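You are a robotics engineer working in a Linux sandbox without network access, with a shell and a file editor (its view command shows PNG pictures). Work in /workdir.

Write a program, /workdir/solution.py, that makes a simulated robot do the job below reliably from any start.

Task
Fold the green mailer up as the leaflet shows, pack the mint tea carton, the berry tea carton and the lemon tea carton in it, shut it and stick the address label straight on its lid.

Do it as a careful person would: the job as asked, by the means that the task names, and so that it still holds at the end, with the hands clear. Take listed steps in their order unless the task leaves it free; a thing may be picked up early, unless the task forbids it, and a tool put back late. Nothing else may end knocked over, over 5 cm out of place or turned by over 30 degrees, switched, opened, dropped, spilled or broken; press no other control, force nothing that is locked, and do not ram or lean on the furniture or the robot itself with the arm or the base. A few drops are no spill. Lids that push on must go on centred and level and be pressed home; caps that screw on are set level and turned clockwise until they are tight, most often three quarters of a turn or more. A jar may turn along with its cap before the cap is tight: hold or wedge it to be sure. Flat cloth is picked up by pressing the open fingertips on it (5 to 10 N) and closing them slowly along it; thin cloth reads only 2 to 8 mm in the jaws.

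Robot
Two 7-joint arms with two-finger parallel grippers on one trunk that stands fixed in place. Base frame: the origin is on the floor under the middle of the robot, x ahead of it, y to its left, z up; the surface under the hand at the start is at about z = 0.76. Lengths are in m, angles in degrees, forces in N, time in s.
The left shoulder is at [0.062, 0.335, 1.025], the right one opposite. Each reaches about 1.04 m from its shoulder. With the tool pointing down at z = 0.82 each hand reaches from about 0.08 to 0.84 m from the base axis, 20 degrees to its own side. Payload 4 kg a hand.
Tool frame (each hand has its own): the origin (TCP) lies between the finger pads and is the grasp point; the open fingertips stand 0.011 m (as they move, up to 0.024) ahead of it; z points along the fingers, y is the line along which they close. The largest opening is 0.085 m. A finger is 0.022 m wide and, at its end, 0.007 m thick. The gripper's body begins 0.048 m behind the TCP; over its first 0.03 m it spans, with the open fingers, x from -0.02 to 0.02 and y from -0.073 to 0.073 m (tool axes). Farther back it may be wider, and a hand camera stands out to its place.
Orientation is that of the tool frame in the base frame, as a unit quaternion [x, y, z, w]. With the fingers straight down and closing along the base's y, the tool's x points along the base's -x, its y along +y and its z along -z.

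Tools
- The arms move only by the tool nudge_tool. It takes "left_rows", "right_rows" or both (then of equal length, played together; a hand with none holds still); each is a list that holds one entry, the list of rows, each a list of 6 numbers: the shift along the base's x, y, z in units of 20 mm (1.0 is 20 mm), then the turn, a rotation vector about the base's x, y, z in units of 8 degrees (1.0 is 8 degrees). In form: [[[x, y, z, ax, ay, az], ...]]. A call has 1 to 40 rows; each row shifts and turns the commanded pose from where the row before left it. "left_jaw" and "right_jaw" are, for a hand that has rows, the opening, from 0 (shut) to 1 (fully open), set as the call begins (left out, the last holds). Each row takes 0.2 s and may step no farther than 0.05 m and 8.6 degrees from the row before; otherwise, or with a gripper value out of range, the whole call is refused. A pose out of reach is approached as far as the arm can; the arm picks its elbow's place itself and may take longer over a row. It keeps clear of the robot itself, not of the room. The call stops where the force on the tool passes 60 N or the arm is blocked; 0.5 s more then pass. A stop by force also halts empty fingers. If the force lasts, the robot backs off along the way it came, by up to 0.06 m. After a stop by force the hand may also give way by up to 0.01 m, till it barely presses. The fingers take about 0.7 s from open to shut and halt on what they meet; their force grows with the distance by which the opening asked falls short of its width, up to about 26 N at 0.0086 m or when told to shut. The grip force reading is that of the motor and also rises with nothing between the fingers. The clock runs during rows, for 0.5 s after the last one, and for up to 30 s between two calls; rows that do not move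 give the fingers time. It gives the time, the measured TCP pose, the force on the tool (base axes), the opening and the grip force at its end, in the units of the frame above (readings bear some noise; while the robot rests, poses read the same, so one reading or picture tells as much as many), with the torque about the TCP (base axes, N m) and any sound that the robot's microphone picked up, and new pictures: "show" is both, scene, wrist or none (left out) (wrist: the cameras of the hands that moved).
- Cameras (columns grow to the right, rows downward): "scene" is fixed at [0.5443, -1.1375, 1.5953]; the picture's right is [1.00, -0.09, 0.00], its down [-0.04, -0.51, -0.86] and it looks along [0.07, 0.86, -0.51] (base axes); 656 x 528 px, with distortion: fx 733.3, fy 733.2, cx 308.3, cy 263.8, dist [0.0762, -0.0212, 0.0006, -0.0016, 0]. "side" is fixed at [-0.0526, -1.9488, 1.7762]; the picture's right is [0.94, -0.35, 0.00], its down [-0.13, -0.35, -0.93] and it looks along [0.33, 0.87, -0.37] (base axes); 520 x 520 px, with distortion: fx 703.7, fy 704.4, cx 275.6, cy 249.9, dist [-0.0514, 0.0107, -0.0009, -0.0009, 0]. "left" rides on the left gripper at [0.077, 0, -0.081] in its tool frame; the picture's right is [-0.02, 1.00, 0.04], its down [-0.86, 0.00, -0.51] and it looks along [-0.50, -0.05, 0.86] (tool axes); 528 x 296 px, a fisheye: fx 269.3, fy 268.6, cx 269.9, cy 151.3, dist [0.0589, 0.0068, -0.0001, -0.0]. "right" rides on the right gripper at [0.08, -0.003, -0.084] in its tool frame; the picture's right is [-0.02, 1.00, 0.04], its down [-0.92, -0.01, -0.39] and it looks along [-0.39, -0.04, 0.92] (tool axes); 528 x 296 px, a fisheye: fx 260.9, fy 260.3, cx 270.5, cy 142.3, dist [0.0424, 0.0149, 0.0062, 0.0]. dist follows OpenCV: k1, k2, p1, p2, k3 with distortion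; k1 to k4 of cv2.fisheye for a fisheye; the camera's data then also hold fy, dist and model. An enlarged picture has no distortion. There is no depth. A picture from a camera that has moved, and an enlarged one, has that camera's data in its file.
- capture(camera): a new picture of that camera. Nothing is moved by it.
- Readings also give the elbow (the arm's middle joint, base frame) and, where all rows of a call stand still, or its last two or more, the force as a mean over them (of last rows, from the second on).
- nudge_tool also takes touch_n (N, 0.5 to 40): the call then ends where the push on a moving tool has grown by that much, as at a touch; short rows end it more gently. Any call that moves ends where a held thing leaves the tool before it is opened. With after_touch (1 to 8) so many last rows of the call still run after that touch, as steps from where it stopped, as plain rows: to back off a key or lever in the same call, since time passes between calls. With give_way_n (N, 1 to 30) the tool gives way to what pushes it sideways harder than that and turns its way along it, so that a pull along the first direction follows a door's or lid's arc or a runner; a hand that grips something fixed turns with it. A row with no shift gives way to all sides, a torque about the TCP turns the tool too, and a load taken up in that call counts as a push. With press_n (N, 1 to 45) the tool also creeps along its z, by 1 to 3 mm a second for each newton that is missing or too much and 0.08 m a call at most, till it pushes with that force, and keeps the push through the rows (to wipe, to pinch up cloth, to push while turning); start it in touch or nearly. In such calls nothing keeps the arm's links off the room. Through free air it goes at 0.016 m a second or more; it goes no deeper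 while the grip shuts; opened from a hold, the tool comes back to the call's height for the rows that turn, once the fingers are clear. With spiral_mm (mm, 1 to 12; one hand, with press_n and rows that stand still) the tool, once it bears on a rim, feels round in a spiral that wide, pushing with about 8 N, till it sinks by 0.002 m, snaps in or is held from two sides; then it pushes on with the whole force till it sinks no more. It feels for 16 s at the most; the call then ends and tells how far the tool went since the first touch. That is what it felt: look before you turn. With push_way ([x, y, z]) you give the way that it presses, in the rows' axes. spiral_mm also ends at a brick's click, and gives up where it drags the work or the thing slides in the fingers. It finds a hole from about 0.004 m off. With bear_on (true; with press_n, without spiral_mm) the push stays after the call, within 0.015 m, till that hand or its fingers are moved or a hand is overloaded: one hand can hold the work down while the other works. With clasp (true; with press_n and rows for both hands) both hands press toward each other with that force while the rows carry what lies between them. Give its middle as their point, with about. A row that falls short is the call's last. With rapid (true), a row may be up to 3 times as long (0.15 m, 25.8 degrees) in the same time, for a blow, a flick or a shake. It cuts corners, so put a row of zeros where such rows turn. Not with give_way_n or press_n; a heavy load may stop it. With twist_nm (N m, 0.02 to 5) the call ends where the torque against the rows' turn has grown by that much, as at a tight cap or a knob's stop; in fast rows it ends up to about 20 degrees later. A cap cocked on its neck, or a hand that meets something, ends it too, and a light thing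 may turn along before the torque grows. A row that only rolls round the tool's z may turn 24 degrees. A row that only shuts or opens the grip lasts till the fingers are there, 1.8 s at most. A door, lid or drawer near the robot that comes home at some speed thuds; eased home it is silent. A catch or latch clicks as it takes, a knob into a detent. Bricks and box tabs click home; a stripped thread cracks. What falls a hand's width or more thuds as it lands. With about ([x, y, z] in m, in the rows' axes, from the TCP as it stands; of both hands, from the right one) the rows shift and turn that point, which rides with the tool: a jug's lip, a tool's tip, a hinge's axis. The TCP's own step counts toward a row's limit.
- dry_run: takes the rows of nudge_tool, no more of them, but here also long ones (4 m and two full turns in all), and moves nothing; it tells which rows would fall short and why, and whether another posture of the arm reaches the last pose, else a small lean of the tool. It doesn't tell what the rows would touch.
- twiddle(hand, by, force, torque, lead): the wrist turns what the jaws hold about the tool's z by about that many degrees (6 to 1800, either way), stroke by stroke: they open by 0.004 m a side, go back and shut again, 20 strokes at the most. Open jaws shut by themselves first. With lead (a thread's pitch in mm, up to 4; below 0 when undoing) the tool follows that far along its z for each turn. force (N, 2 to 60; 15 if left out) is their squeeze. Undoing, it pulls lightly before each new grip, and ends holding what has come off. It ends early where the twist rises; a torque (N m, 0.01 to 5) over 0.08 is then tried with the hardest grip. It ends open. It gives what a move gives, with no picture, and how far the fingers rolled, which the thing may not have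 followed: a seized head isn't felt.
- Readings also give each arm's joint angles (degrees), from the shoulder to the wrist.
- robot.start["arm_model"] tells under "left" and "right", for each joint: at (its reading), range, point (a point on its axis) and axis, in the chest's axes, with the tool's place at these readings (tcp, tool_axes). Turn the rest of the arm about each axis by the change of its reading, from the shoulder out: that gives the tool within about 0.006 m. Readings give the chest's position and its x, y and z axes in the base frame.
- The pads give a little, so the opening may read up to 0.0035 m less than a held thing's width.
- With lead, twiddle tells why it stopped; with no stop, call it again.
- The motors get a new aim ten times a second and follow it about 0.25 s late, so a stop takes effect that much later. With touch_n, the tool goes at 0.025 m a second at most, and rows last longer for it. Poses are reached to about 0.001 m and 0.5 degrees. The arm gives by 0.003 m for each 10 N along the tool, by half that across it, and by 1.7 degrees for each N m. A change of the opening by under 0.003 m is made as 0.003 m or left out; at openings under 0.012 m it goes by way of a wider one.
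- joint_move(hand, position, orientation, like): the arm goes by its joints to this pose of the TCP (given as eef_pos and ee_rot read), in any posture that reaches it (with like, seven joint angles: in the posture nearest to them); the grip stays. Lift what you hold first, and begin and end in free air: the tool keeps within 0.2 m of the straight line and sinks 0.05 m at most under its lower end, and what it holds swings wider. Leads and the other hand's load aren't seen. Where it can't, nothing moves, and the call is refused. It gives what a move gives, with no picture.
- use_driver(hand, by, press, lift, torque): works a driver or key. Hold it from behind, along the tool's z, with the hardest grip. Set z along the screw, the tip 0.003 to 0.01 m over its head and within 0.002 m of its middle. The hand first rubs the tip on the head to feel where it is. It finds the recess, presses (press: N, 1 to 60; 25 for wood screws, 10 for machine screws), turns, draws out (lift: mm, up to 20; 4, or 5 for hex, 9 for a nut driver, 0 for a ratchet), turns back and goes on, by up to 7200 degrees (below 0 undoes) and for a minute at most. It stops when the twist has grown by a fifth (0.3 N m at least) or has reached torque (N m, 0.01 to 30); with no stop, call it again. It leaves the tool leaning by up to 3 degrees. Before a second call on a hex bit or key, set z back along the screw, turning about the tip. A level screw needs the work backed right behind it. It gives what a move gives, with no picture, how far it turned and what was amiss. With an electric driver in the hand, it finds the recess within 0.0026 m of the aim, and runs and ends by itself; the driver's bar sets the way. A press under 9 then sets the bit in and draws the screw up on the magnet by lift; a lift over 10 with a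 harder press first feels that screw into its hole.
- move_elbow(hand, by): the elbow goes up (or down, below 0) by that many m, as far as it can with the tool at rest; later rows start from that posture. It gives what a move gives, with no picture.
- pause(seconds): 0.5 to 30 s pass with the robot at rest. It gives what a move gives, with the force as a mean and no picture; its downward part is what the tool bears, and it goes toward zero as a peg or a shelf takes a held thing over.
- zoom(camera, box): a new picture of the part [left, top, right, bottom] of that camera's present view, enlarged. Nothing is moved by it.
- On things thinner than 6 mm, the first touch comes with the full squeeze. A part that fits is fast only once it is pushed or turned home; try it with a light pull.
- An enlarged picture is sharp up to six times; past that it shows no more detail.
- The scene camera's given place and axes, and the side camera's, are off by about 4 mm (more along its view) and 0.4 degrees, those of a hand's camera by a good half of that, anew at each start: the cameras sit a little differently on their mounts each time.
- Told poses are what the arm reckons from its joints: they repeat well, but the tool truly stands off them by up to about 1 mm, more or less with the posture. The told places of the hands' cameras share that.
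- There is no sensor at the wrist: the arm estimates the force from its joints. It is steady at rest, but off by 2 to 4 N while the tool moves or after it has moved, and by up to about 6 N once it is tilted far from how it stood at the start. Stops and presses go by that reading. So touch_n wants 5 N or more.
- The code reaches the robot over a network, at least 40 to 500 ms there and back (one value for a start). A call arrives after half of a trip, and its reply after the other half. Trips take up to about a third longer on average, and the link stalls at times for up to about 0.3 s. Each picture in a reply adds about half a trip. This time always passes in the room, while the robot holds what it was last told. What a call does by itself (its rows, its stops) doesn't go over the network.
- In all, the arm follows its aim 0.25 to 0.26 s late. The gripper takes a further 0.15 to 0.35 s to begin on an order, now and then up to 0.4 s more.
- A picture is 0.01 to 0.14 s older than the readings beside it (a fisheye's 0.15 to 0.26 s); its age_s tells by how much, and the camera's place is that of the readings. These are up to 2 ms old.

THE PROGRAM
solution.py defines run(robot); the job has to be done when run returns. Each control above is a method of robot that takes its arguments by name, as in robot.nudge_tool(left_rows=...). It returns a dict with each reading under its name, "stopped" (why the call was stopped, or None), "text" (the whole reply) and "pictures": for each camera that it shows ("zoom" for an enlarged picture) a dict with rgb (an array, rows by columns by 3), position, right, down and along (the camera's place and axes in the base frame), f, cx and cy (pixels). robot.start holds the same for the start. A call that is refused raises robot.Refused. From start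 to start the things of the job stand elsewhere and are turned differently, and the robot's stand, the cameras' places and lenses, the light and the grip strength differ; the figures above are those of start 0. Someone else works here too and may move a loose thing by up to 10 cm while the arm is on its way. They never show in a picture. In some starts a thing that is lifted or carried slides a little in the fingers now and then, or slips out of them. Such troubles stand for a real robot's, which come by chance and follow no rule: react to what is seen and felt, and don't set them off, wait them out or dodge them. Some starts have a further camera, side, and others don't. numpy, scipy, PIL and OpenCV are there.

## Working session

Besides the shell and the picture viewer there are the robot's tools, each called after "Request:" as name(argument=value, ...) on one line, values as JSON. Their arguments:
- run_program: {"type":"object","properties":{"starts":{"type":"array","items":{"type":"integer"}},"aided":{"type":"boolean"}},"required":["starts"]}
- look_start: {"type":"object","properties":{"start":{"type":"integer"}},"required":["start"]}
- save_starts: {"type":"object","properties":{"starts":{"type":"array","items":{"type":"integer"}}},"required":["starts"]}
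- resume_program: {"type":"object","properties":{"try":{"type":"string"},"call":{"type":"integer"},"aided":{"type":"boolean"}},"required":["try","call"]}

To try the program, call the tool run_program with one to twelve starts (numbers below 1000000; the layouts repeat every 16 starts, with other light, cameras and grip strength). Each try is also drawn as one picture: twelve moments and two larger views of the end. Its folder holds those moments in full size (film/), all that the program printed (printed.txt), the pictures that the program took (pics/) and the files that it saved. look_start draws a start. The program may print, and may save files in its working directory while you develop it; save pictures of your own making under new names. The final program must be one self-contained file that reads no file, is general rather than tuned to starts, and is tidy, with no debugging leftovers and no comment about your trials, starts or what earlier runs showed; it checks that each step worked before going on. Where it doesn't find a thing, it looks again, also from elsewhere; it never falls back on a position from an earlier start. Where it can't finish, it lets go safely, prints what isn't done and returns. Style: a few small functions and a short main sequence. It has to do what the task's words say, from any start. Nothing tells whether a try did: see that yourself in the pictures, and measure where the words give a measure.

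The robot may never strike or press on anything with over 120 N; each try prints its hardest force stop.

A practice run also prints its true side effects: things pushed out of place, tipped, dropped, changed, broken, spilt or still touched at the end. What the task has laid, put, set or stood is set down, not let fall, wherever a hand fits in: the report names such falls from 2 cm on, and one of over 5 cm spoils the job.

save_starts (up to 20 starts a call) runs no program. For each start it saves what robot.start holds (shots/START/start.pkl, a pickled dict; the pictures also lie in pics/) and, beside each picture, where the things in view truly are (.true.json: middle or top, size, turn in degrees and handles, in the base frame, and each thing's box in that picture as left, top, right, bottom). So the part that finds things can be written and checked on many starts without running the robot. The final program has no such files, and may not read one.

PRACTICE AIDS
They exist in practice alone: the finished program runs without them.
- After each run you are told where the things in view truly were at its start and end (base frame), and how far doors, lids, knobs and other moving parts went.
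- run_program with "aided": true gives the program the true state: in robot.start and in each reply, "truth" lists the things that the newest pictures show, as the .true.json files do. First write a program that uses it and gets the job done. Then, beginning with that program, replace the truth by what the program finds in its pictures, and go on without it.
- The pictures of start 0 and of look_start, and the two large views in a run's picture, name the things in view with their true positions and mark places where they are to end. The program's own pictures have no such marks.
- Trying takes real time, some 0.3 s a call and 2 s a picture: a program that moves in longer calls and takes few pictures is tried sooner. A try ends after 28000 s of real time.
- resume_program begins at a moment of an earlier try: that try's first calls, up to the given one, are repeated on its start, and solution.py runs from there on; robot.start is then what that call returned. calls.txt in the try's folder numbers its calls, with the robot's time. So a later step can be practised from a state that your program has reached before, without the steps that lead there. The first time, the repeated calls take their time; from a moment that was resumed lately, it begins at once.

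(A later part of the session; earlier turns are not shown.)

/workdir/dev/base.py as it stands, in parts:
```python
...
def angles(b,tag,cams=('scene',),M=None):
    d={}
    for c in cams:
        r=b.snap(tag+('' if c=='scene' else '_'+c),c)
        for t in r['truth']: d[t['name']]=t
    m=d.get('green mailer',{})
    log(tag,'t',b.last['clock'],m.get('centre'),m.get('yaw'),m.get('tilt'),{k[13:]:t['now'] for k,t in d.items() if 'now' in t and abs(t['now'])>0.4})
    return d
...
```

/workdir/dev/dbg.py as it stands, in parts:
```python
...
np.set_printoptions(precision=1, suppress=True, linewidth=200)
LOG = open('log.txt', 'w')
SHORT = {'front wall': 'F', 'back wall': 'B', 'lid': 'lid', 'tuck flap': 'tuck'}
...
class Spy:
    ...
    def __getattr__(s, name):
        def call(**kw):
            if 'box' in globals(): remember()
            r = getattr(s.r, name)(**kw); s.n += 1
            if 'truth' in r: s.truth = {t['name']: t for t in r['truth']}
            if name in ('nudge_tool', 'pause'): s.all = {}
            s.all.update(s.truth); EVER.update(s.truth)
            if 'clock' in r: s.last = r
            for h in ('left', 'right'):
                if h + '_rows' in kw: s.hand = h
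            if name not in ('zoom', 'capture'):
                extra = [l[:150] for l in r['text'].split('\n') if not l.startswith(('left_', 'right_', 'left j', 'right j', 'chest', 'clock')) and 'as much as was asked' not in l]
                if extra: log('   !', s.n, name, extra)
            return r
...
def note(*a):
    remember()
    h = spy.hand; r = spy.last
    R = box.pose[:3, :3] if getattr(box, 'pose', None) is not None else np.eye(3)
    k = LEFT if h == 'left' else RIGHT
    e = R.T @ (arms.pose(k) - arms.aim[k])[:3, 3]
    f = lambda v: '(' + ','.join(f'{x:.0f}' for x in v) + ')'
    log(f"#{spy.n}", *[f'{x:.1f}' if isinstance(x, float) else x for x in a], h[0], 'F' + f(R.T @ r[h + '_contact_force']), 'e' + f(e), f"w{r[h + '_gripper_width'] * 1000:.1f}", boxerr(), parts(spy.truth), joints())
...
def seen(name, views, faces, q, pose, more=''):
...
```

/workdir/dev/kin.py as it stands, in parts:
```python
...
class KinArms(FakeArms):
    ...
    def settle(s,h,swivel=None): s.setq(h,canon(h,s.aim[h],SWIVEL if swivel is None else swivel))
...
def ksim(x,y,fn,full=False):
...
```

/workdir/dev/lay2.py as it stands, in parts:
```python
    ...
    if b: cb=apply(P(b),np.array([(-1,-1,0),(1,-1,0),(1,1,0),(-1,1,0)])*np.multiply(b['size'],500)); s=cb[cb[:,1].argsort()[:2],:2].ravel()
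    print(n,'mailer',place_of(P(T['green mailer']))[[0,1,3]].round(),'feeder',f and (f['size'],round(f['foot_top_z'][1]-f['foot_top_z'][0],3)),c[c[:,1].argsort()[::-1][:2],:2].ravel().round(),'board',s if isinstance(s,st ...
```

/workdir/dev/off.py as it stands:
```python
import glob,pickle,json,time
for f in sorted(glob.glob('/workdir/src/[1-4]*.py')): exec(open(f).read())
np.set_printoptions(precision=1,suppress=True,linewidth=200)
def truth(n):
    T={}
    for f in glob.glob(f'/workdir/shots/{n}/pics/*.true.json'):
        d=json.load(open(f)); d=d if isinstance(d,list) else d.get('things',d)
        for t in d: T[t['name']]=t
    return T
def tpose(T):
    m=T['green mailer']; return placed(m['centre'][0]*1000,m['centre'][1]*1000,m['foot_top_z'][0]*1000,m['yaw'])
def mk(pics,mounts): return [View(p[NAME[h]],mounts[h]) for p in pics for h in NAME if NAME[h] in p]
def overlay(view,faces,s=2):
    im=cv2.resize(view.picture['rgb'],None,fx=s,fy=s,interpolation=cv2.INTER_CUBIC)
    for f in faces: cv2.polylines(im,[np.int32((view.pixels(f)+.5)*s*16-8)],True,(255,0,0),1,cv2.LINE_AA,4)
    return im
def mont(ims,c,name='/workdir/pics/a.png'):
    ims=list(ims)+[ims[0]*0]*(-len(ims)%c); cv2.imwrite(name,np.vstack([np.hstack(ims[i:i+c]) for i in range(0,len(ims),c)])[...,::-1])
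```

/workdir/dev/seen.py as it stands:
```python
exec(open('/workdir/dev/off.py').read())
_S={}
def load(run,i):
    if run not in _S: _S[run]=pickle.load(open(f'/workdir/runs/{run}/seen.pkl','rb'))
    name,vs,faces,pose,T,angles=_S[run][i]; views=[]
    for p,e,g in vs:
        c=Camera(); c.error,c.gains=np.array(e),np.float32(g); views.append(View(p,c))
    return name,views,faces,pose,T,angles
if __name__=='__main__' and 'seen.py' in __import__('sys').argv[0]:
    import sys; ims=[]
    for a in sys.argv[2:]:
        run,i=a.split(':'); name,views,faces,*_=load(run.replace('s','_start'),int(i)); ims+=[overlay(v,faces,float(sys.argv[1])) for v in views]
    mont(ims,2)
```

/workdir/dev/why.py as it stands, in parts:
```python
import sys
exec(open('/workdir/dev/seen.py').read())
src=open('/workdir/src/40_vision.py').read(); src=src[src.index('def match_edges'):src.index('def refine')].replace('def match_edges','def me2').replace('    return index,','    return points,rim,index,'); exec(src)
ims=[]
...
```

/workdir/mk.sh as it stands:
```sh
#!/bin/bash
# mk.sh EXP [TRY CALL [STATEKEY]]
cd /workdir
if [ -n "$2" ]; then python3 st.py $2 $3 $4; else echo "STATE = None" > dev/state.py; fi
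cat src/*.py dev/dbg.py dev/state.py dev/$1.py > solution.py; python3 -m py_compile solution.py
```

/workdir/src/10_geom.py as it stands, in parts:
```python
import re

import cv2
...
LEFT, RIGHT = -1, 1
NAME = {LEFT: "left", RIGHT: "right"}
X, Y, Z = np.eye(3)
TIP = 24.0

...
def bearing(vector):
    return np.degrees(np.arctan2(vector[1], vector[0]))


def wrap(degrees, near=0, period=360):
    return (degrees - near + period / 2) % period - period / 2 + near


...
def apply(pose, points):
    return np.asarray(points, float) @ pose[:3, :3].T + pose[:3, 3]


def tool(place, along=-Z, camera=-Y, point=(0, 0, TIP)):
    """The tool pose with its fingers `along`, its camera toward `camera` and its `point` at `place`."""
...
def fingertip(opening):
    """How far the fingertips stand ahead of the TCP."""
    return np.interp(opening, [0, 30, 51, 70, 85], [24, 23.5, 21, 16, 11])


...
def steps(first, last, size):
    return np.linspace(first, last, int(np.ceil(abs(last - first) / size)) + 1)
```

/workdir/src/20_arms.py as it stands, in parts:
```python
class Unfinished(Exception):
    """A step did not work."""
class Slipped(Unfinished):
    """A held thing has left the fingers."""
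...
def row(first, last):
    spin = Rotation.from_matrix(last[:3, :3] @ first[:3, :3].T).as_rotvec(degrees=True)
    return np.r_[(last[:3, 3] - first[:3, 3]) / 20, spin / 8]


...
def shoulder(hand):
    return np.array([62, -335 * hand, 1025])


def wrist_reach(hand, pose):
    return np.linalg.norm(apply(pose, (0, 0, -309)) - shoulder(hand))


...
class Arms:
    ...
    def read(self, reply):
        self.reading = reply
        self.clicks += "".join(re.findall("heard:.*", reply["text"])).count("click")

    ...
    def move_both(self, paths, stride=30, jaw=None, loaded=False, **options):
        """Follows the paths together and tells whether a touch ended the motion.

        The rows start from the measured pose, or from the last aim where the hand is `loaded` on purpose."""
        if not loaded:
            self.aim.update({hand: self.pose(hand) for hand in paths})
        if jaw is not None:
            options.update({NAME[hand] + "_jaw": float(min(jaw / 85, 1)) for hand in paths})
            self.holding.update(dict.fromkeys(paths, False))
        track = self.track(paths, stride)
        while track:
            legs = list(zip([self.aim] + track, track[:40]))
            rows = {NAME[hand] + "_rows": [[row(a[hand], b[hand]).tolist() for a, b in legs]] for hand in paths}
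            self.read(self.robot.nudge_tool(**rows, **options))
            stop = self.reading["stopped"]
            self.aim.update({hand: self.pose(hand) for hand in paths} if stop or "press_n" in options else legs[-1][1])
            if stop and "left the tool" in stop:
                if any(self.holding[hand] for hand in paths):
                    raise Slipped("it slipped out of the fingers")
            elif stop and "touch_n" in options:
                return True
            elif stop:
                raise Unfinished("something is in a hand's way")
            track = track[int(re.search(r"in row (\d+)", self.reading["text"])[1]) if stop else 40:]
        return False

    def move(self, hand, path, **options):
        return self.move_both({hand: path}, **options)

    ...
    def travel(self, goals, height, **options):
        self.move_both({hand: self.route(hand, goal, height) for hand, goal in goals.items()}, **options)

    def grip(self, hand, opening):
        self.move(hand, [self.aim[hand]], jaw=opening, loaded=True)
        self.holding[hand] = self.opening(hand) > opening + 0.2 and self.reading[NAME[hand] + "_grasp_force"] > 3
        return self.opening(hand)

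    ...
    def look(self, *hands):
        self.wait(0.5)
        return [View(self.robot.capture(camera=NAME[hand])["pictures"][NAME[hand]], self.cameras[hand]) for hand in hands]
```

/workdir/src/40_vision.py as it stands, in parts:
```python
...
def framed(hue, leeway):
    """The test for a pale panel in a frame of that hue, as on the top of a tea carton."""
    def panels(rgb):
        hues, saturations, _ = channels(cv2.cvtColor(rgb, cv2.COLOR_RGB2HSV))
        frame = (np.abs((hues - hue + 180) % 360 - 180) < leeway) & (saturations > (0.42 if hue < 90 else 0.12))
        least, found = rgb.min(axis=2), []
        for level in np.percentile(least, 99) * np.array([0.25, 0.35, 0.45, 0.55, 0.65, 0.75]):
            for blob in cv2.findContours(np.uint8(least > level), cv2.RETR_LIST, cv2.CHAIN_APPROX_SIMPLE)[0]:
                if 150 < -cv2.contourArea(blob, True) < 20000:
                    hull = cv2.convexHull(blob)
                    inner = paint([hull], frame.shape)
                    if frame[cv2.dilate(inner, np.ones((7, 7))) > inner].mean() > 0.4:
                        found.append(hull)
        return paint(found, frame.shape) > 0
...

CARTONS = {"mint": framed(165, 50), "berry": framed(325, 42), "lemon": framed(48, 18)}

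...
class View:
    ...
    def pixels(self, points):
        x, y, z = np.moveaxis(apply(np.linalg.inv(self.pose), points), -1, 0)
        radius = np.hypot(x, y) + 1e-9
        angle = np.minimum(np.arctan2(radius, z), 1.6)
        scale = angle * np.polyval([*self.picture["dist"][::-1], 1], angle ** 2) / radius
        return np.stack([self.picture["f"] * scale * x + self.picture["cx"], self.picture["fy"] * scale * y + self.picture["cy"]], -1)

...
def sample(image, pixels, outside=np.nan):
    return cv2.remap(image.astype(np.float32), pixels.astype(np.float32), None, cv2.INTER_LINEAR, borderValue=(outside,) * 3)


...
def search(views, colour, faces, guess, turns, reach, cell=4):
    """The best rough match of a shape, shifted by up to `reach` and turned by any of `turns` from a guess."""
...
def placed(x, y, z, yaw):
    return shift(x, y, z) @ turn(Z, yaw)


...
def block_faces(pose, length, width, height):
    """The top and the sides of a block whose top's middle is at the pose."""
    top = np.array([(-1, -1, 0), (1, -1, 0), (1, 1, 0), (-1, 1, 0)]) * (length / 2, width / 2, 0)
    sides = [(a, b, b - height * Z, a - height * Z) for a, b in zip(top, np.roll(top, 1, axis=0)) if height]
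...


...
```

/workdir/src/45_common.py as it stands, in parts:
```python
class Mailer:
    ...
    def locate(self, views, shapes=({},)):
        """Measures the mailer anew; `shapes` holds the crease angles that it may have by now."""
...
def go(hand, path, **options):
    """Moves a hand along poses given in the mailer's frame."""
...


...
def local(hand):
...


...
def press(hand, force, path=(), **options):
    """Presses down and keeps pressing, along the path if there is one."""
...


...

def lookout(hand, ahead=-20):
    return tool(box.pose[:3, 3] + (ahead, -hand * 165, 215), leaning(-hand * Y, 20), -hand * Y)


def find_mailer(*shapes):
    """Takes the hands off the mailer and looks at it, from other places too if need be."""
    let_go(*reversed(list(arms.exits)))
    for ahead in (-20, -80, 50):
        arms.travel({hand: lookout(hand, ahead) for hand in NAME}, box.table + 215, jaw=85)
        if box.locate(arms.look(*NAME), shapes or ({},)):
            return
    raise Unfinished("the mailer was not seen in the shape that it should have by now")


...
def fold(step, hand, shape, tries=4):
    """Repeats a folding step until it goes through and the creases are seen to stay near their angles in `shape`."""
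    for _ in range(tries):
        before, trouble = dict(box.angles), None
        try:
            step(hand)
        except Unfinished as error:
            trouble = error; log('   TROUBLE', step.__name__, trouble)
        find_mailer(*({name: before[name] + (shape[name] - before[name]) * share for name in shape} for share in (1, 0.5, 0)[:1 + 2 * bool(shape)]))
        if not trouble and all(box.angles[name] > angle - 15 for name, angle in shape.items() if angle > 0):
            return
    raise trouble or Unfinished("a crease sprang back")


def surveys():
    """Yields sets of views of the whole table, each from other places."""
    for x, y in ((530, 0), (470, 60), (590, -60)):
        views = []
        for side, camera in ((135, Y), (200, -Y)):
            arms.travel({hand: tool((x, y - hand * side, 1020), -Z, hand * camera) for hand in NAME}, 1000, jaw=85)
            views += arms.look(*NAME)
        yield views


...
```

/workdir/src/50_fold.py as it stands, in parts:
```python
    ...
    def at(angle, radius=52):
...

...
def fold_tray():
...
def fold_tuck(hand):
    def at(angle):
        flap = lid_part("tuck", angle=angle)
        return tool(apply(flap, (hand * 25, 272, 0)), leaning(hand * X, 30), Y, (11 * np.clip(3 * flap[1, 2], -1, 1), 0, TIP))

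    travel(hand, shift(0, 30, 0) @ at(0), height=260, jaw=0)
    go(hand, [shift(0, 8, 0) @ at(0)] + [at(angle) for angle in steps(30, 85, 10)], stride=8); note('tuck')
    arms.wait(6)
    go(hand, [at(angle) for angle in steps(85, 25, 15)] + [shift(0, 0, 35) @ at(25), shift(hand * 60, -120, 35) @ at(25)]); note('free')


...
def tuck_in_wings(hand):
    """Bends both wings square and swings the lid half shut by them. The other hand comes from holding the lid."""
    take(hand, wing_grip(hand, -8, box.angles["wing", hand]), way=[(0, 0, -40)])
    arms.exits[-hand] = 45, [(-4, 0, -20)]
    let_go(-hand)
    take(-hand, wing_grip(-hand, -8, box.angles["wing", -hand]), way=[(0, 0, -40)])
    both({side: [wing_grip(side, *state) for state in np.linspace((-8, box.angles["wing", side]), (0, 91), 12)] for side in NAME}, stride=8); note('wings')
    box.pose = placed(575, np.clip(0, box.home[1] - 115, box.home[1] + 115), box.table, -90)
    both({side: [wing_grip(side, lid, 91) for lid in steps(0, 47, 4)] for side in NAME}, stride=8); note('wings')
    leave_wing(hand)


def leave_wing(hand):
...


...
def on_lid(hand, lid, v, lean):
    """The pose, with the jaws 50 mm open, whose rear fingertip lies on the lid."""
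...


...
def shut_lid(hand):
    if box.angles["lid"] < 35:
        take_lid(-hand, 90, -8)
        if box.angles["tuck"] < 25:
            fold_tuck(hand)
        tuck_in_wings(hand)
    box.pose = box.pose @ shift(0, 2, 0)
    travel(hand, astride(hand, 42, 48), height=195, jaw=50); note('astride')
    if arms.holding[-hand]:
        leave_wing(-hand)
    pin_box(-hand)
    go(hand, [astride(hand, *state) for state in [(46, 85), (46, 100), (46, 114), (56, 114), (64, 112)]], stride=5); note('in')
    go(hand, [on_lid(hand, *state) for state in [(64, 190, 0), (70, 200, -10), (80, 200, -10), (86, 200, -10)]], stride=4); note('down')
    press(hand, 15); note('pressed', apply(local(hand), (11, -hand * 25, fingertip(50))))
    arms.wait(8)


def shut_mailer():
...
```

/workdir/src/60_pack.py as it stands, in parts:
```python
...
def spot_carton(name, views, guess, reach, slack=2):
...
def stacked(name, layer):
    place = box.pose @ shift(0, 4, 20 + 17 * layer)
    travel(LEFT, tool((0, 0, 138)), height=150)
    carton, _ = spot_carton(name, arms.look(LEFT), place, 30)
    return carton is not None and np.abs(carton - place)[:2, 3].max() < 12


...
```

```bash
cd /workdir && python3 - <<'E'
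import re
p='src/20_arms.py'; s=open(p).read()
s=s.replace('''    def grip(self, hand, opening):''','''    def settle(self, hand):
        """Brings the elbow back up and a little outward, as it drifts whenever the wrist turns."""
        name, pose = NAME[hand], self.pose(hand)
        azimuth = bearing(apply(pose, WRIST) - shoulder(hand))
        like = [hand * azimuth - 16, 25, -30, 85, 0, 75, hand * wrap(bearing(pose[:, 0]) - azimuth) - 12]
        if abs(self.reading[name + "_joint angles"][2] - like[2]) > 12:
            with contextlib.suppress(self.robot.Refused):
                self.read(self.robot.joint_move(hand=name, position=self.reading[name + "_eef_pos"], orientation=self.reading[name + "_ee_rot"], like=like))

    def grip(self, hand, opening):''')
s=s.replace("apply(pose, (0, 0, -309))","apply(pose, WRIST)")
open(p,'w').write(s)
p='src/10_geom.py'; s=open(p).read()
s=s.replace("import re\n","import contextlib\nimport re\n").replace("TIP = 24.0","TIP, WRIST = 24.0, (0, 0, -309)")
open(p,'w').write(s)
p='src/45_common.py'; s=open(p).read()
s=s.replace('''        arms.travel({hand: lookout(hand, ahead) for hand in NAME}, box.table + 215, jaw=85)
        if box.locate(arms.look(*NAME), shapes or ({},)):''','''        if box.locate(look_from({hand: lookout(hand, ahead) for hand in NAME}), shapes or ({},)):''')
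s=s.replace('''            arms.travel({hand: tool((x, y - hand * side, 1020), -Z, hand * camera) for hand in NAME}, 1000, jaw=85)
            views += arms.look(*NAME)
''','''            views += look_from({hand: tool((x, y - hand * side, 1020), -Z, hand * camera) for hand in NAME})
''')
s=s.replace('''def lookout(''','''def look_from(poses):
    arms.travel(poses, box.table + 215, jaw=85)
    for hand in poses:
        arms.settle(hand)
    return arms.look(*poses)


def lookout(''')
open(p,'w').write(s)
E
cat > /tmp/t.py <<'E'
exec(open('/workdir/dev/kin.py').read())
SWIVEL=-30
def fn():
    fold_tray(); shut_mailer()
x,y=map(float,sys.argv[1:3]); print(x,y); ksim(x,y,fn)
E
grep -h "home" runs/05[34]*/log.txt | tr '\n' ' '; echo; for a in "485 0" "485 90" "510 -110"; do python3 /tmp/t.py $a > "/tmp/o_${a// /_}.txt" 2>&1 & done; wait; cat /tmp/o_*.txt; rm /tmp/o_*
```

```text
   home [485.  -75.5]    home [542.7 115.2]    home [485.   -0.6]    home [ 485.  -121.5]    home [526.4  -0.8]    home [542.7 115.2]    home [508.9  41.8]    home [485.   38.1]    home [485.    0.3]    home [485.   53.1]    home [497.   59.7]    home [485.   -0.6]    home [509.   65.2] 
485.0 0.0
   lift_front_edge  gap=144
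   push_front_wall  gap=145
   tuck_in_wings  lj7=-172 rj7=-173 gap=147
   let_go  lj7=-173 gap=148
   shut_lid*  lj7=-170
   pin_box*  rj7=-174
485.0 90.0
   lift_front_edge  gap=144
   push_front_wall  gap=145
   tuck_in_wings  lj7=-172 rj7=-173 gap=147
   let_go  lj7=-173 gap=148
   shut_lid*  lj7=-170
   pin_box*  rj7=-174
510.0 -110.0
   lift_front_edge  gap=144
   push_front_wall  gap=145
   fold_back_wall*  rj4=4 rj6=112
   fold_back_wall  rj4=3 rj6=112
   tuck_in_wings  lj7=-172 rj7=-174 gap=147
   let_go  lj7=-173 gap=148
   shut_lid*  lj7=-170
   pin_box*  rj7=-174
```

```bash
cd /workdir && python3 - <<'E'
p='src/20_arms.py'; s=open(p).read()
a=s.index("        track = self.track(paths, stride)\n        while track:"); b=s.index("    def move(self, hand")
s=s[:a]+'''        track = self.track(paths, stride)
        while track:
            legs = list(zip([self.aim] + track, track[:40]))
            rows = {NAME[hand] + "_rows": [[row(a[hand], b[hand]).tolist() for a, b in legs]] for hand in paths}
            self.read(self.robot.nudge_tool(**rows, **options))
            stop = self.reading["stopped"]
            self.aim.update({hand: self.pose(hand) for hand in paths} if stop or "press_n" in options else legs[-1][1])
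            if stop and "left the tool" in stop:
                if any(self.holding[hand] for hand in paths):
                    raise Slipped("it slipped out of the fingers")
            elif stop and "touch_n" in options:
                return True
            elif stop or any(np.linalg.norm((self.aim[hand] - self.pose(hand))[:3, 3]) > 30 for hand in paths):
                raise Unfinished("a hand could not get where it had to")
            done = int(re.search(r"in row (\\d+)", self.reading["text"])[1]) if stop else 40
            track = self.track({hand: [poses[hand] for poses in track[done:]] for hand in paths}, stride)
        return False

'''+s[b:]
open(p,'w').write(s)
E
grep -n "see mint\|see berry\|see lemon" runs/054_start24/log.txt | cut -c1-170 | head -24
cat > /tmp/t.py <<'E'
exec(open('/workdir/dev/seen.py').read())
import os
ims=[]
for d in sorted(glob.glob('/workdir/runs/05[34]_start*')):
    run=os.path.basename(d)
    if not os.path.exists(d+'/seen.pkl'): continue
    load(run,0) if pickle.load(open(d+'/seen.pkl','rb')) else None
    for i in range(len(_S.get(run,[]))):
        name,views,faces,pose,T,ang=load(run,i)
        if 'tea' in name and name in T and 'green mailer' in T and np.hypot(*(np.array(T[name]['centre'])-T['green mailer']['centre'])[:2])<0.03 and np.hypot(*(views[0].pose[:2,3]/1000-np.array(T[name]['centre'][:2])))<0.1:
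            c=views[0].pixels(np.array([*T[name]['centre'][:2],T[name]['foot_top_z'][1]])*1000).astype(int)
            im=views[0].picture['rgb'][max(0,c[1]-70):max(0,c[1]-70)+140,c[0]-70:c[0]+70].copy(); cv2.putText(im,f'{run[:3]}s{run[9:]}:{i}',(2,12),0,0.4,(255,255,255)); ims.append(im)
print(len(ims)); mont(ims,9)
E
python3 /tmp/t.py
```

```text
68:#218 [20] see mint te q=1.00 [-302.6 -160.6   24.5   46.1] err [-1.   0.3 -1.2  0.4] tilt 0 size 76x45 [68.  37.9]
69:#221 [21] see mint te q=1.00 [-303.7 -161.2   23.7   45.9] err [ 0.3 -0.1 -2.   0.2] tilt 0 size 76x45 [67.  36.7]
75:#237 [23] see mint te q=0.92 [  1.3   4.   19.2 -89.7] err [-0.2 -0.7 -1.5  0.5] tilt 0 size 76x45 [66.7 36.7]
76:#240 [24] see berry t q=1.00 [-336.3 -102.6   24.4   32.7] err [-0.9 -0.3 -1.3 -0.1] tilt 0 size 76x45 [67.  37.2]
77:#243 [25] see berry t q=1.00 [-337.6 -102.8   23.6   32.7] err [ 0.3 -0.9 -2.1 -0.1] tilt 0 size 76x45 [67.  36.7]
83:#259 [27] see berry t q=0.00 [ 29.9 -26.1  37.  -50. ] err [-30.8 -30.   -1.7  39.2] tilt 0 size 76x45 [71. 40.]
85:#262 [28] see berry t q=0.00 [-303.6 -132.5   25.   -50.2] err [-132.7  304.8  -13.7   39. ] tilt 0 size 76x45 [71. 40.]
86:#265 [29] see berry t q=0.00 [-208.1  218.1   25.   -50.2] err [216.6 204.7 -13.7  39. ] tilt 0 size 76x45 [71. 40.]
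87:#268 [30] see berry t q=0.00 [-348.3  161.7   25.   -50.2] err [162.1 345.7 -13.7  39. ] tilt 0 size 76x45 [71. 40.]
88:#271 [31] see berry t q=0.00 [-357.8   50.8   25.   -50.2] err [ 51.2 356.6 -13.7  39. ] tilt 0 size 76x45 [71. 40.]
89:#274 [32] see berry t q=0.00 [-14.3 169.3  25.  -50.2] err [165.2  11.6 -13.7  39. ] tilt 0 size 76x45 [71. 40.]
91:#277 [33] see berry t q=0.00 [-542.3  171.6   25.   -50.2] err [174.4 539.5 -13.7  39. ] tilt 0 size 76x45 [71. 40.]
92:#280 [34] see berry t q=0.00 [-394.1  206.9   25.   -50.2] err [207.9 390.9 -13.7  39. ] tilt 0 size 76x45 [71. 40.]
93:#283 [35] see berry t q=0.00 [-422.7  291.1   25.   -50.2] err [292.3 418.4 -13.7  39. ] tilt 0 size 76x45 [71. 40.]
94:#286 [36] see berry t q=0.00 [-306.5  116.6   25.   -50.2] err [116.3 304.5 -13.7  39. ] tilt 0 size 76x45 [71. 40.]
95:#289 [37] see berry t q=0.00 [-121.1 -244.3   25.   -40.2] err [-246.9  123.8  -13.7   49. ] tilt 0 size 76x45 [71. 40.]
31
```

View /workdir/pics/a.png

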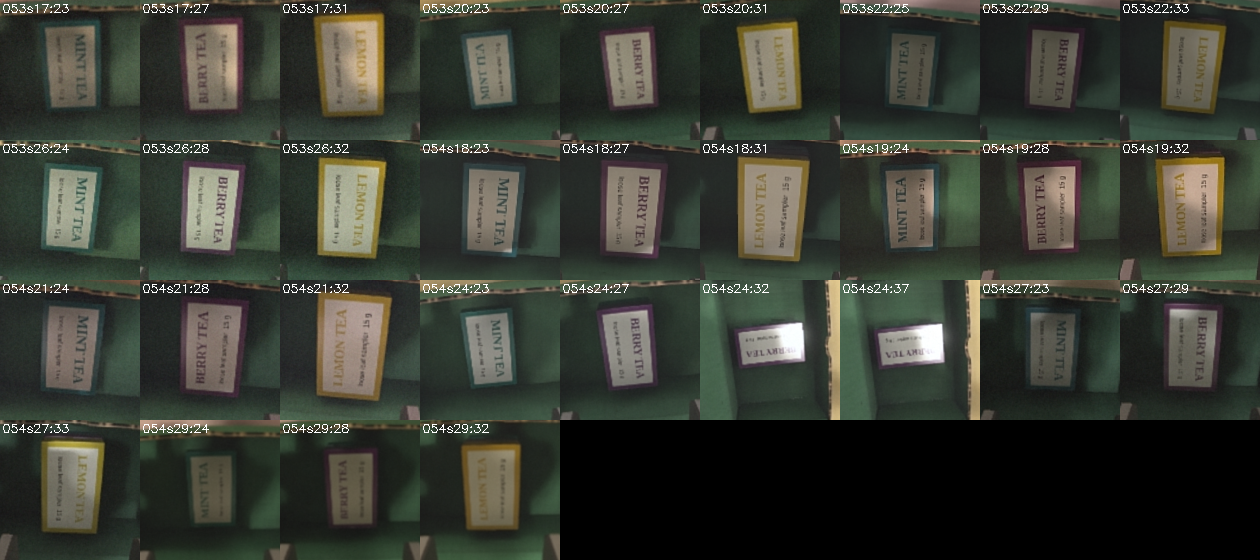

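```bash
cd /workdir && cat > /tmp/t.py <<'E'
exec(open('/workdir/dev/seen.py').read())
import os
for d in sorted(glob.glob('/workdir/runs/05[234]_start*')):
    run=os.path.basename(d)
    if not os.path.exists(d+'/seen.pkl'): continue
    load(run,0) if pickle.load(open(d+'/seen.pkl','rb')) else None
    out={}
    for i in range(len(_S.get(run,[]))):
        name,views,faces,pose,T,ang=load(run,i)
        if 'tea' in name and name in T:
            t=T[name]; P=placed(t['centre'][0]*1000,t['centre'][1]*1000,t['foot_top_z'][1]*1000,t['yaw']); v=views[0]
            if np.hypot(*(v.pose-P)[:2,3])>140: continue
            pts=np.vstack(block_faces(P,t['size'][0]*1000-2.5,t['size'][1]*1000-2.5,0)); c=sample(v.rgb,v.pixels(pts)[None]); h,s,_=cv2.cvtColor(np.nan_to_num(c),cv2.COLOR_RGB2HSV)[0].T
            out.setdefault(name[0],[]).append(f'{np.median(wrap(h,dict(m=165,b=325,l=48)[name[0]])):.0f}/{np.median(s)*100:.0f}')
    if out: print(run,(v.camera.gains*100).round(),' | '.join(k+' '+' '.join(o[:4]) for k,o in out.items()))
E
python3 /tmp/t.py
```

```text
052_start16 [ 88. 100.  99.] m 161/45 162/38 0/0 159/33
052_start20 [ 96. 100. 111.] m 191/35 151/20 | b 325/28 321/28 353/22 | l 47/57 48/61 46/52
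052_start25 [ 96. 100. 114.] m 167/32 169/38 169/35 | b 306/30 304/31 289/22 | l 42/58 42/57 42/48 0/0
053_start17 [ 84. 100. 102.] m 161/27 173/36 169/38 | b 350/25 334/28 307/16 | l 53/56 53/62 58/53
053_start20 [ 96. 100. 111.] m 190/34 192/33 | b 327/27 320/28 301/20 | l 48/57 48/61 50/54
053_start22 [ 96. 100.  97.] m 161/27 171/34 168/27 | b 331/32 320/13 | l 47/61 47/63 49/59
053_start26 [ 94. 100. 110.] m 0/0 173/36 171/36 177/36 | b 307/27 278/22 | l 48/54 54/45
054_start18 [ 94. 100. 100.] m 180/28 182/31 177/22 | b 323/29 320/18 | l 47/50 47/54 48/49
054_start19 [ 91. 100. 112.] m 198/42 195/31 | b 322/34 320/36 312/23 | l 46/63 47/64 51/58
054_start21 [ 92. 100.  99.] m 176/24 170/15 177/25 | b 331/27 308/17 | l 41/48 39/48 46/43
054_start24 [ 94. 100. 104.] m 174/34 174/31 | b 296/23 265/18 360/0 253/13
054_start27 [ 95. 100.  98.] m 177/32 170/24 | b 331/26 331/26 331/15 | l 55/52 54/56 56/48
054_start29 [ 99. 100. 113.] m 162/24 150/22 160/26 | b 322/34 310/21 | l 38/61 40/52
```

```bash
cd /workdir && python3 - <<'E'
def sub(p,*pairs):
    s=open(p).read()
    for a,b in zip(pairs[::2],pairs[1::2]):
        assert s.count(a)==1,(p,a,s.count(a)); s=s.replace(a,b)
    open(p,'w').write(s)
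open('ed.py','w').write('''def sub(p,*pairs):
    p='/workdir/'+p; s=open(p).read()
    for a,b in zip(pairs[::2],pairs[1::2]):
        assert s.count(a)==1,(p,a,s.count(a)); s=s.replace(a,b)
    open(p,'w').write(s)
''')
sub('src/40_vision.py','framed(165, 50), "berry": framed(325, 42)','framed(170, 52), "berry": framed(302, 65)','else 0.12','else 0.09')
sub('src/45_common.py','''        before, trouble = dict(box.angles), None
''','''        trouble = None
''','''        find_mailer(*({name: before[name] + (shape[name] - before[name]) * share for name in shape} for share in (1, 0.5, 0)[:1 + 2 * bool(shape)]))
''','''        stages = np.linspace(list(shape.values()), [box.angles[name] for name in shape], 3 if shape else 1)
        find_mailer(*(dict(zip(shape, stage)) for stage in stages))
''')
sub('src/50_fold.py','''    go(hand, [at(angle) for angle in steps(85, 25, 15)]''','''    box.angles["tuck"] = 45
    go(hand, [at(angle) for angle in steps(85, 25, 15)]''',
'''stride=8); note('wings')
    leave_wing(hand)''','''stride=8); note('wings')
    box.angles |= {"lid": 10, ("wing", LEFT): 52, ("wing", RIGHT): 52}
    leave_wing(hand)''',
'''    press(hand, 15); note('pressed', apply(local(hand), (11, -hand * 25, fingertip(50))))
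''','''    press(hand, 15); note('pressed', apply(local(hand), (11, -hand * 25, fingertip(50))))
    if abs((local(hand) - on_lid(hand, 90, 200, -10))[2, 3]) > 6:
        raise Unfinished("the lid did not come down on the walls")
''')
sub('src/60_pack.py','''    travel(LEFT, tool((0, 0, 138)), height=150)
    carton, _ = spot_carton(name, arms.look(LEFT), place, 30)
    return carton is not None and np.abs(carton - place)[:2, 3].max() < 12
''','''    for u, z in ((0, 138), (-30, 120), (30, 170)):
        travel(LEFT, tool((u, 0, z)), height=140)
        carton, _ = spot_carton(name, arms.look(LEFT), place, 30)
        if carton is not None:
            return np.abs(carton - place)[:2, 3].max() < 12
    return False
''')
sub('dev/dbg.py','''            if 'clock' in r: s.last = r
''','''            if 'clock' in r:
                s.last = r
                if 'left_joint angles' in r: print(s.n, name, f"{r['clock']:.0f}", *[np.round(np.r_[r[h + '_joint angles'], np.multiply(r[h + '_eef_pos'], 1000), r[h + '_contact_force']]).astype(int).tolist() for h in ('left', 'right')], file=JLOG, flush=True)
''',"LOG = open('log.txt', 'w')","LOG, JLOG = open('log.txt', 'w'), open('joints.txt', 'w')")
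E
./mk.sh x1
```

```text
(no output)
```

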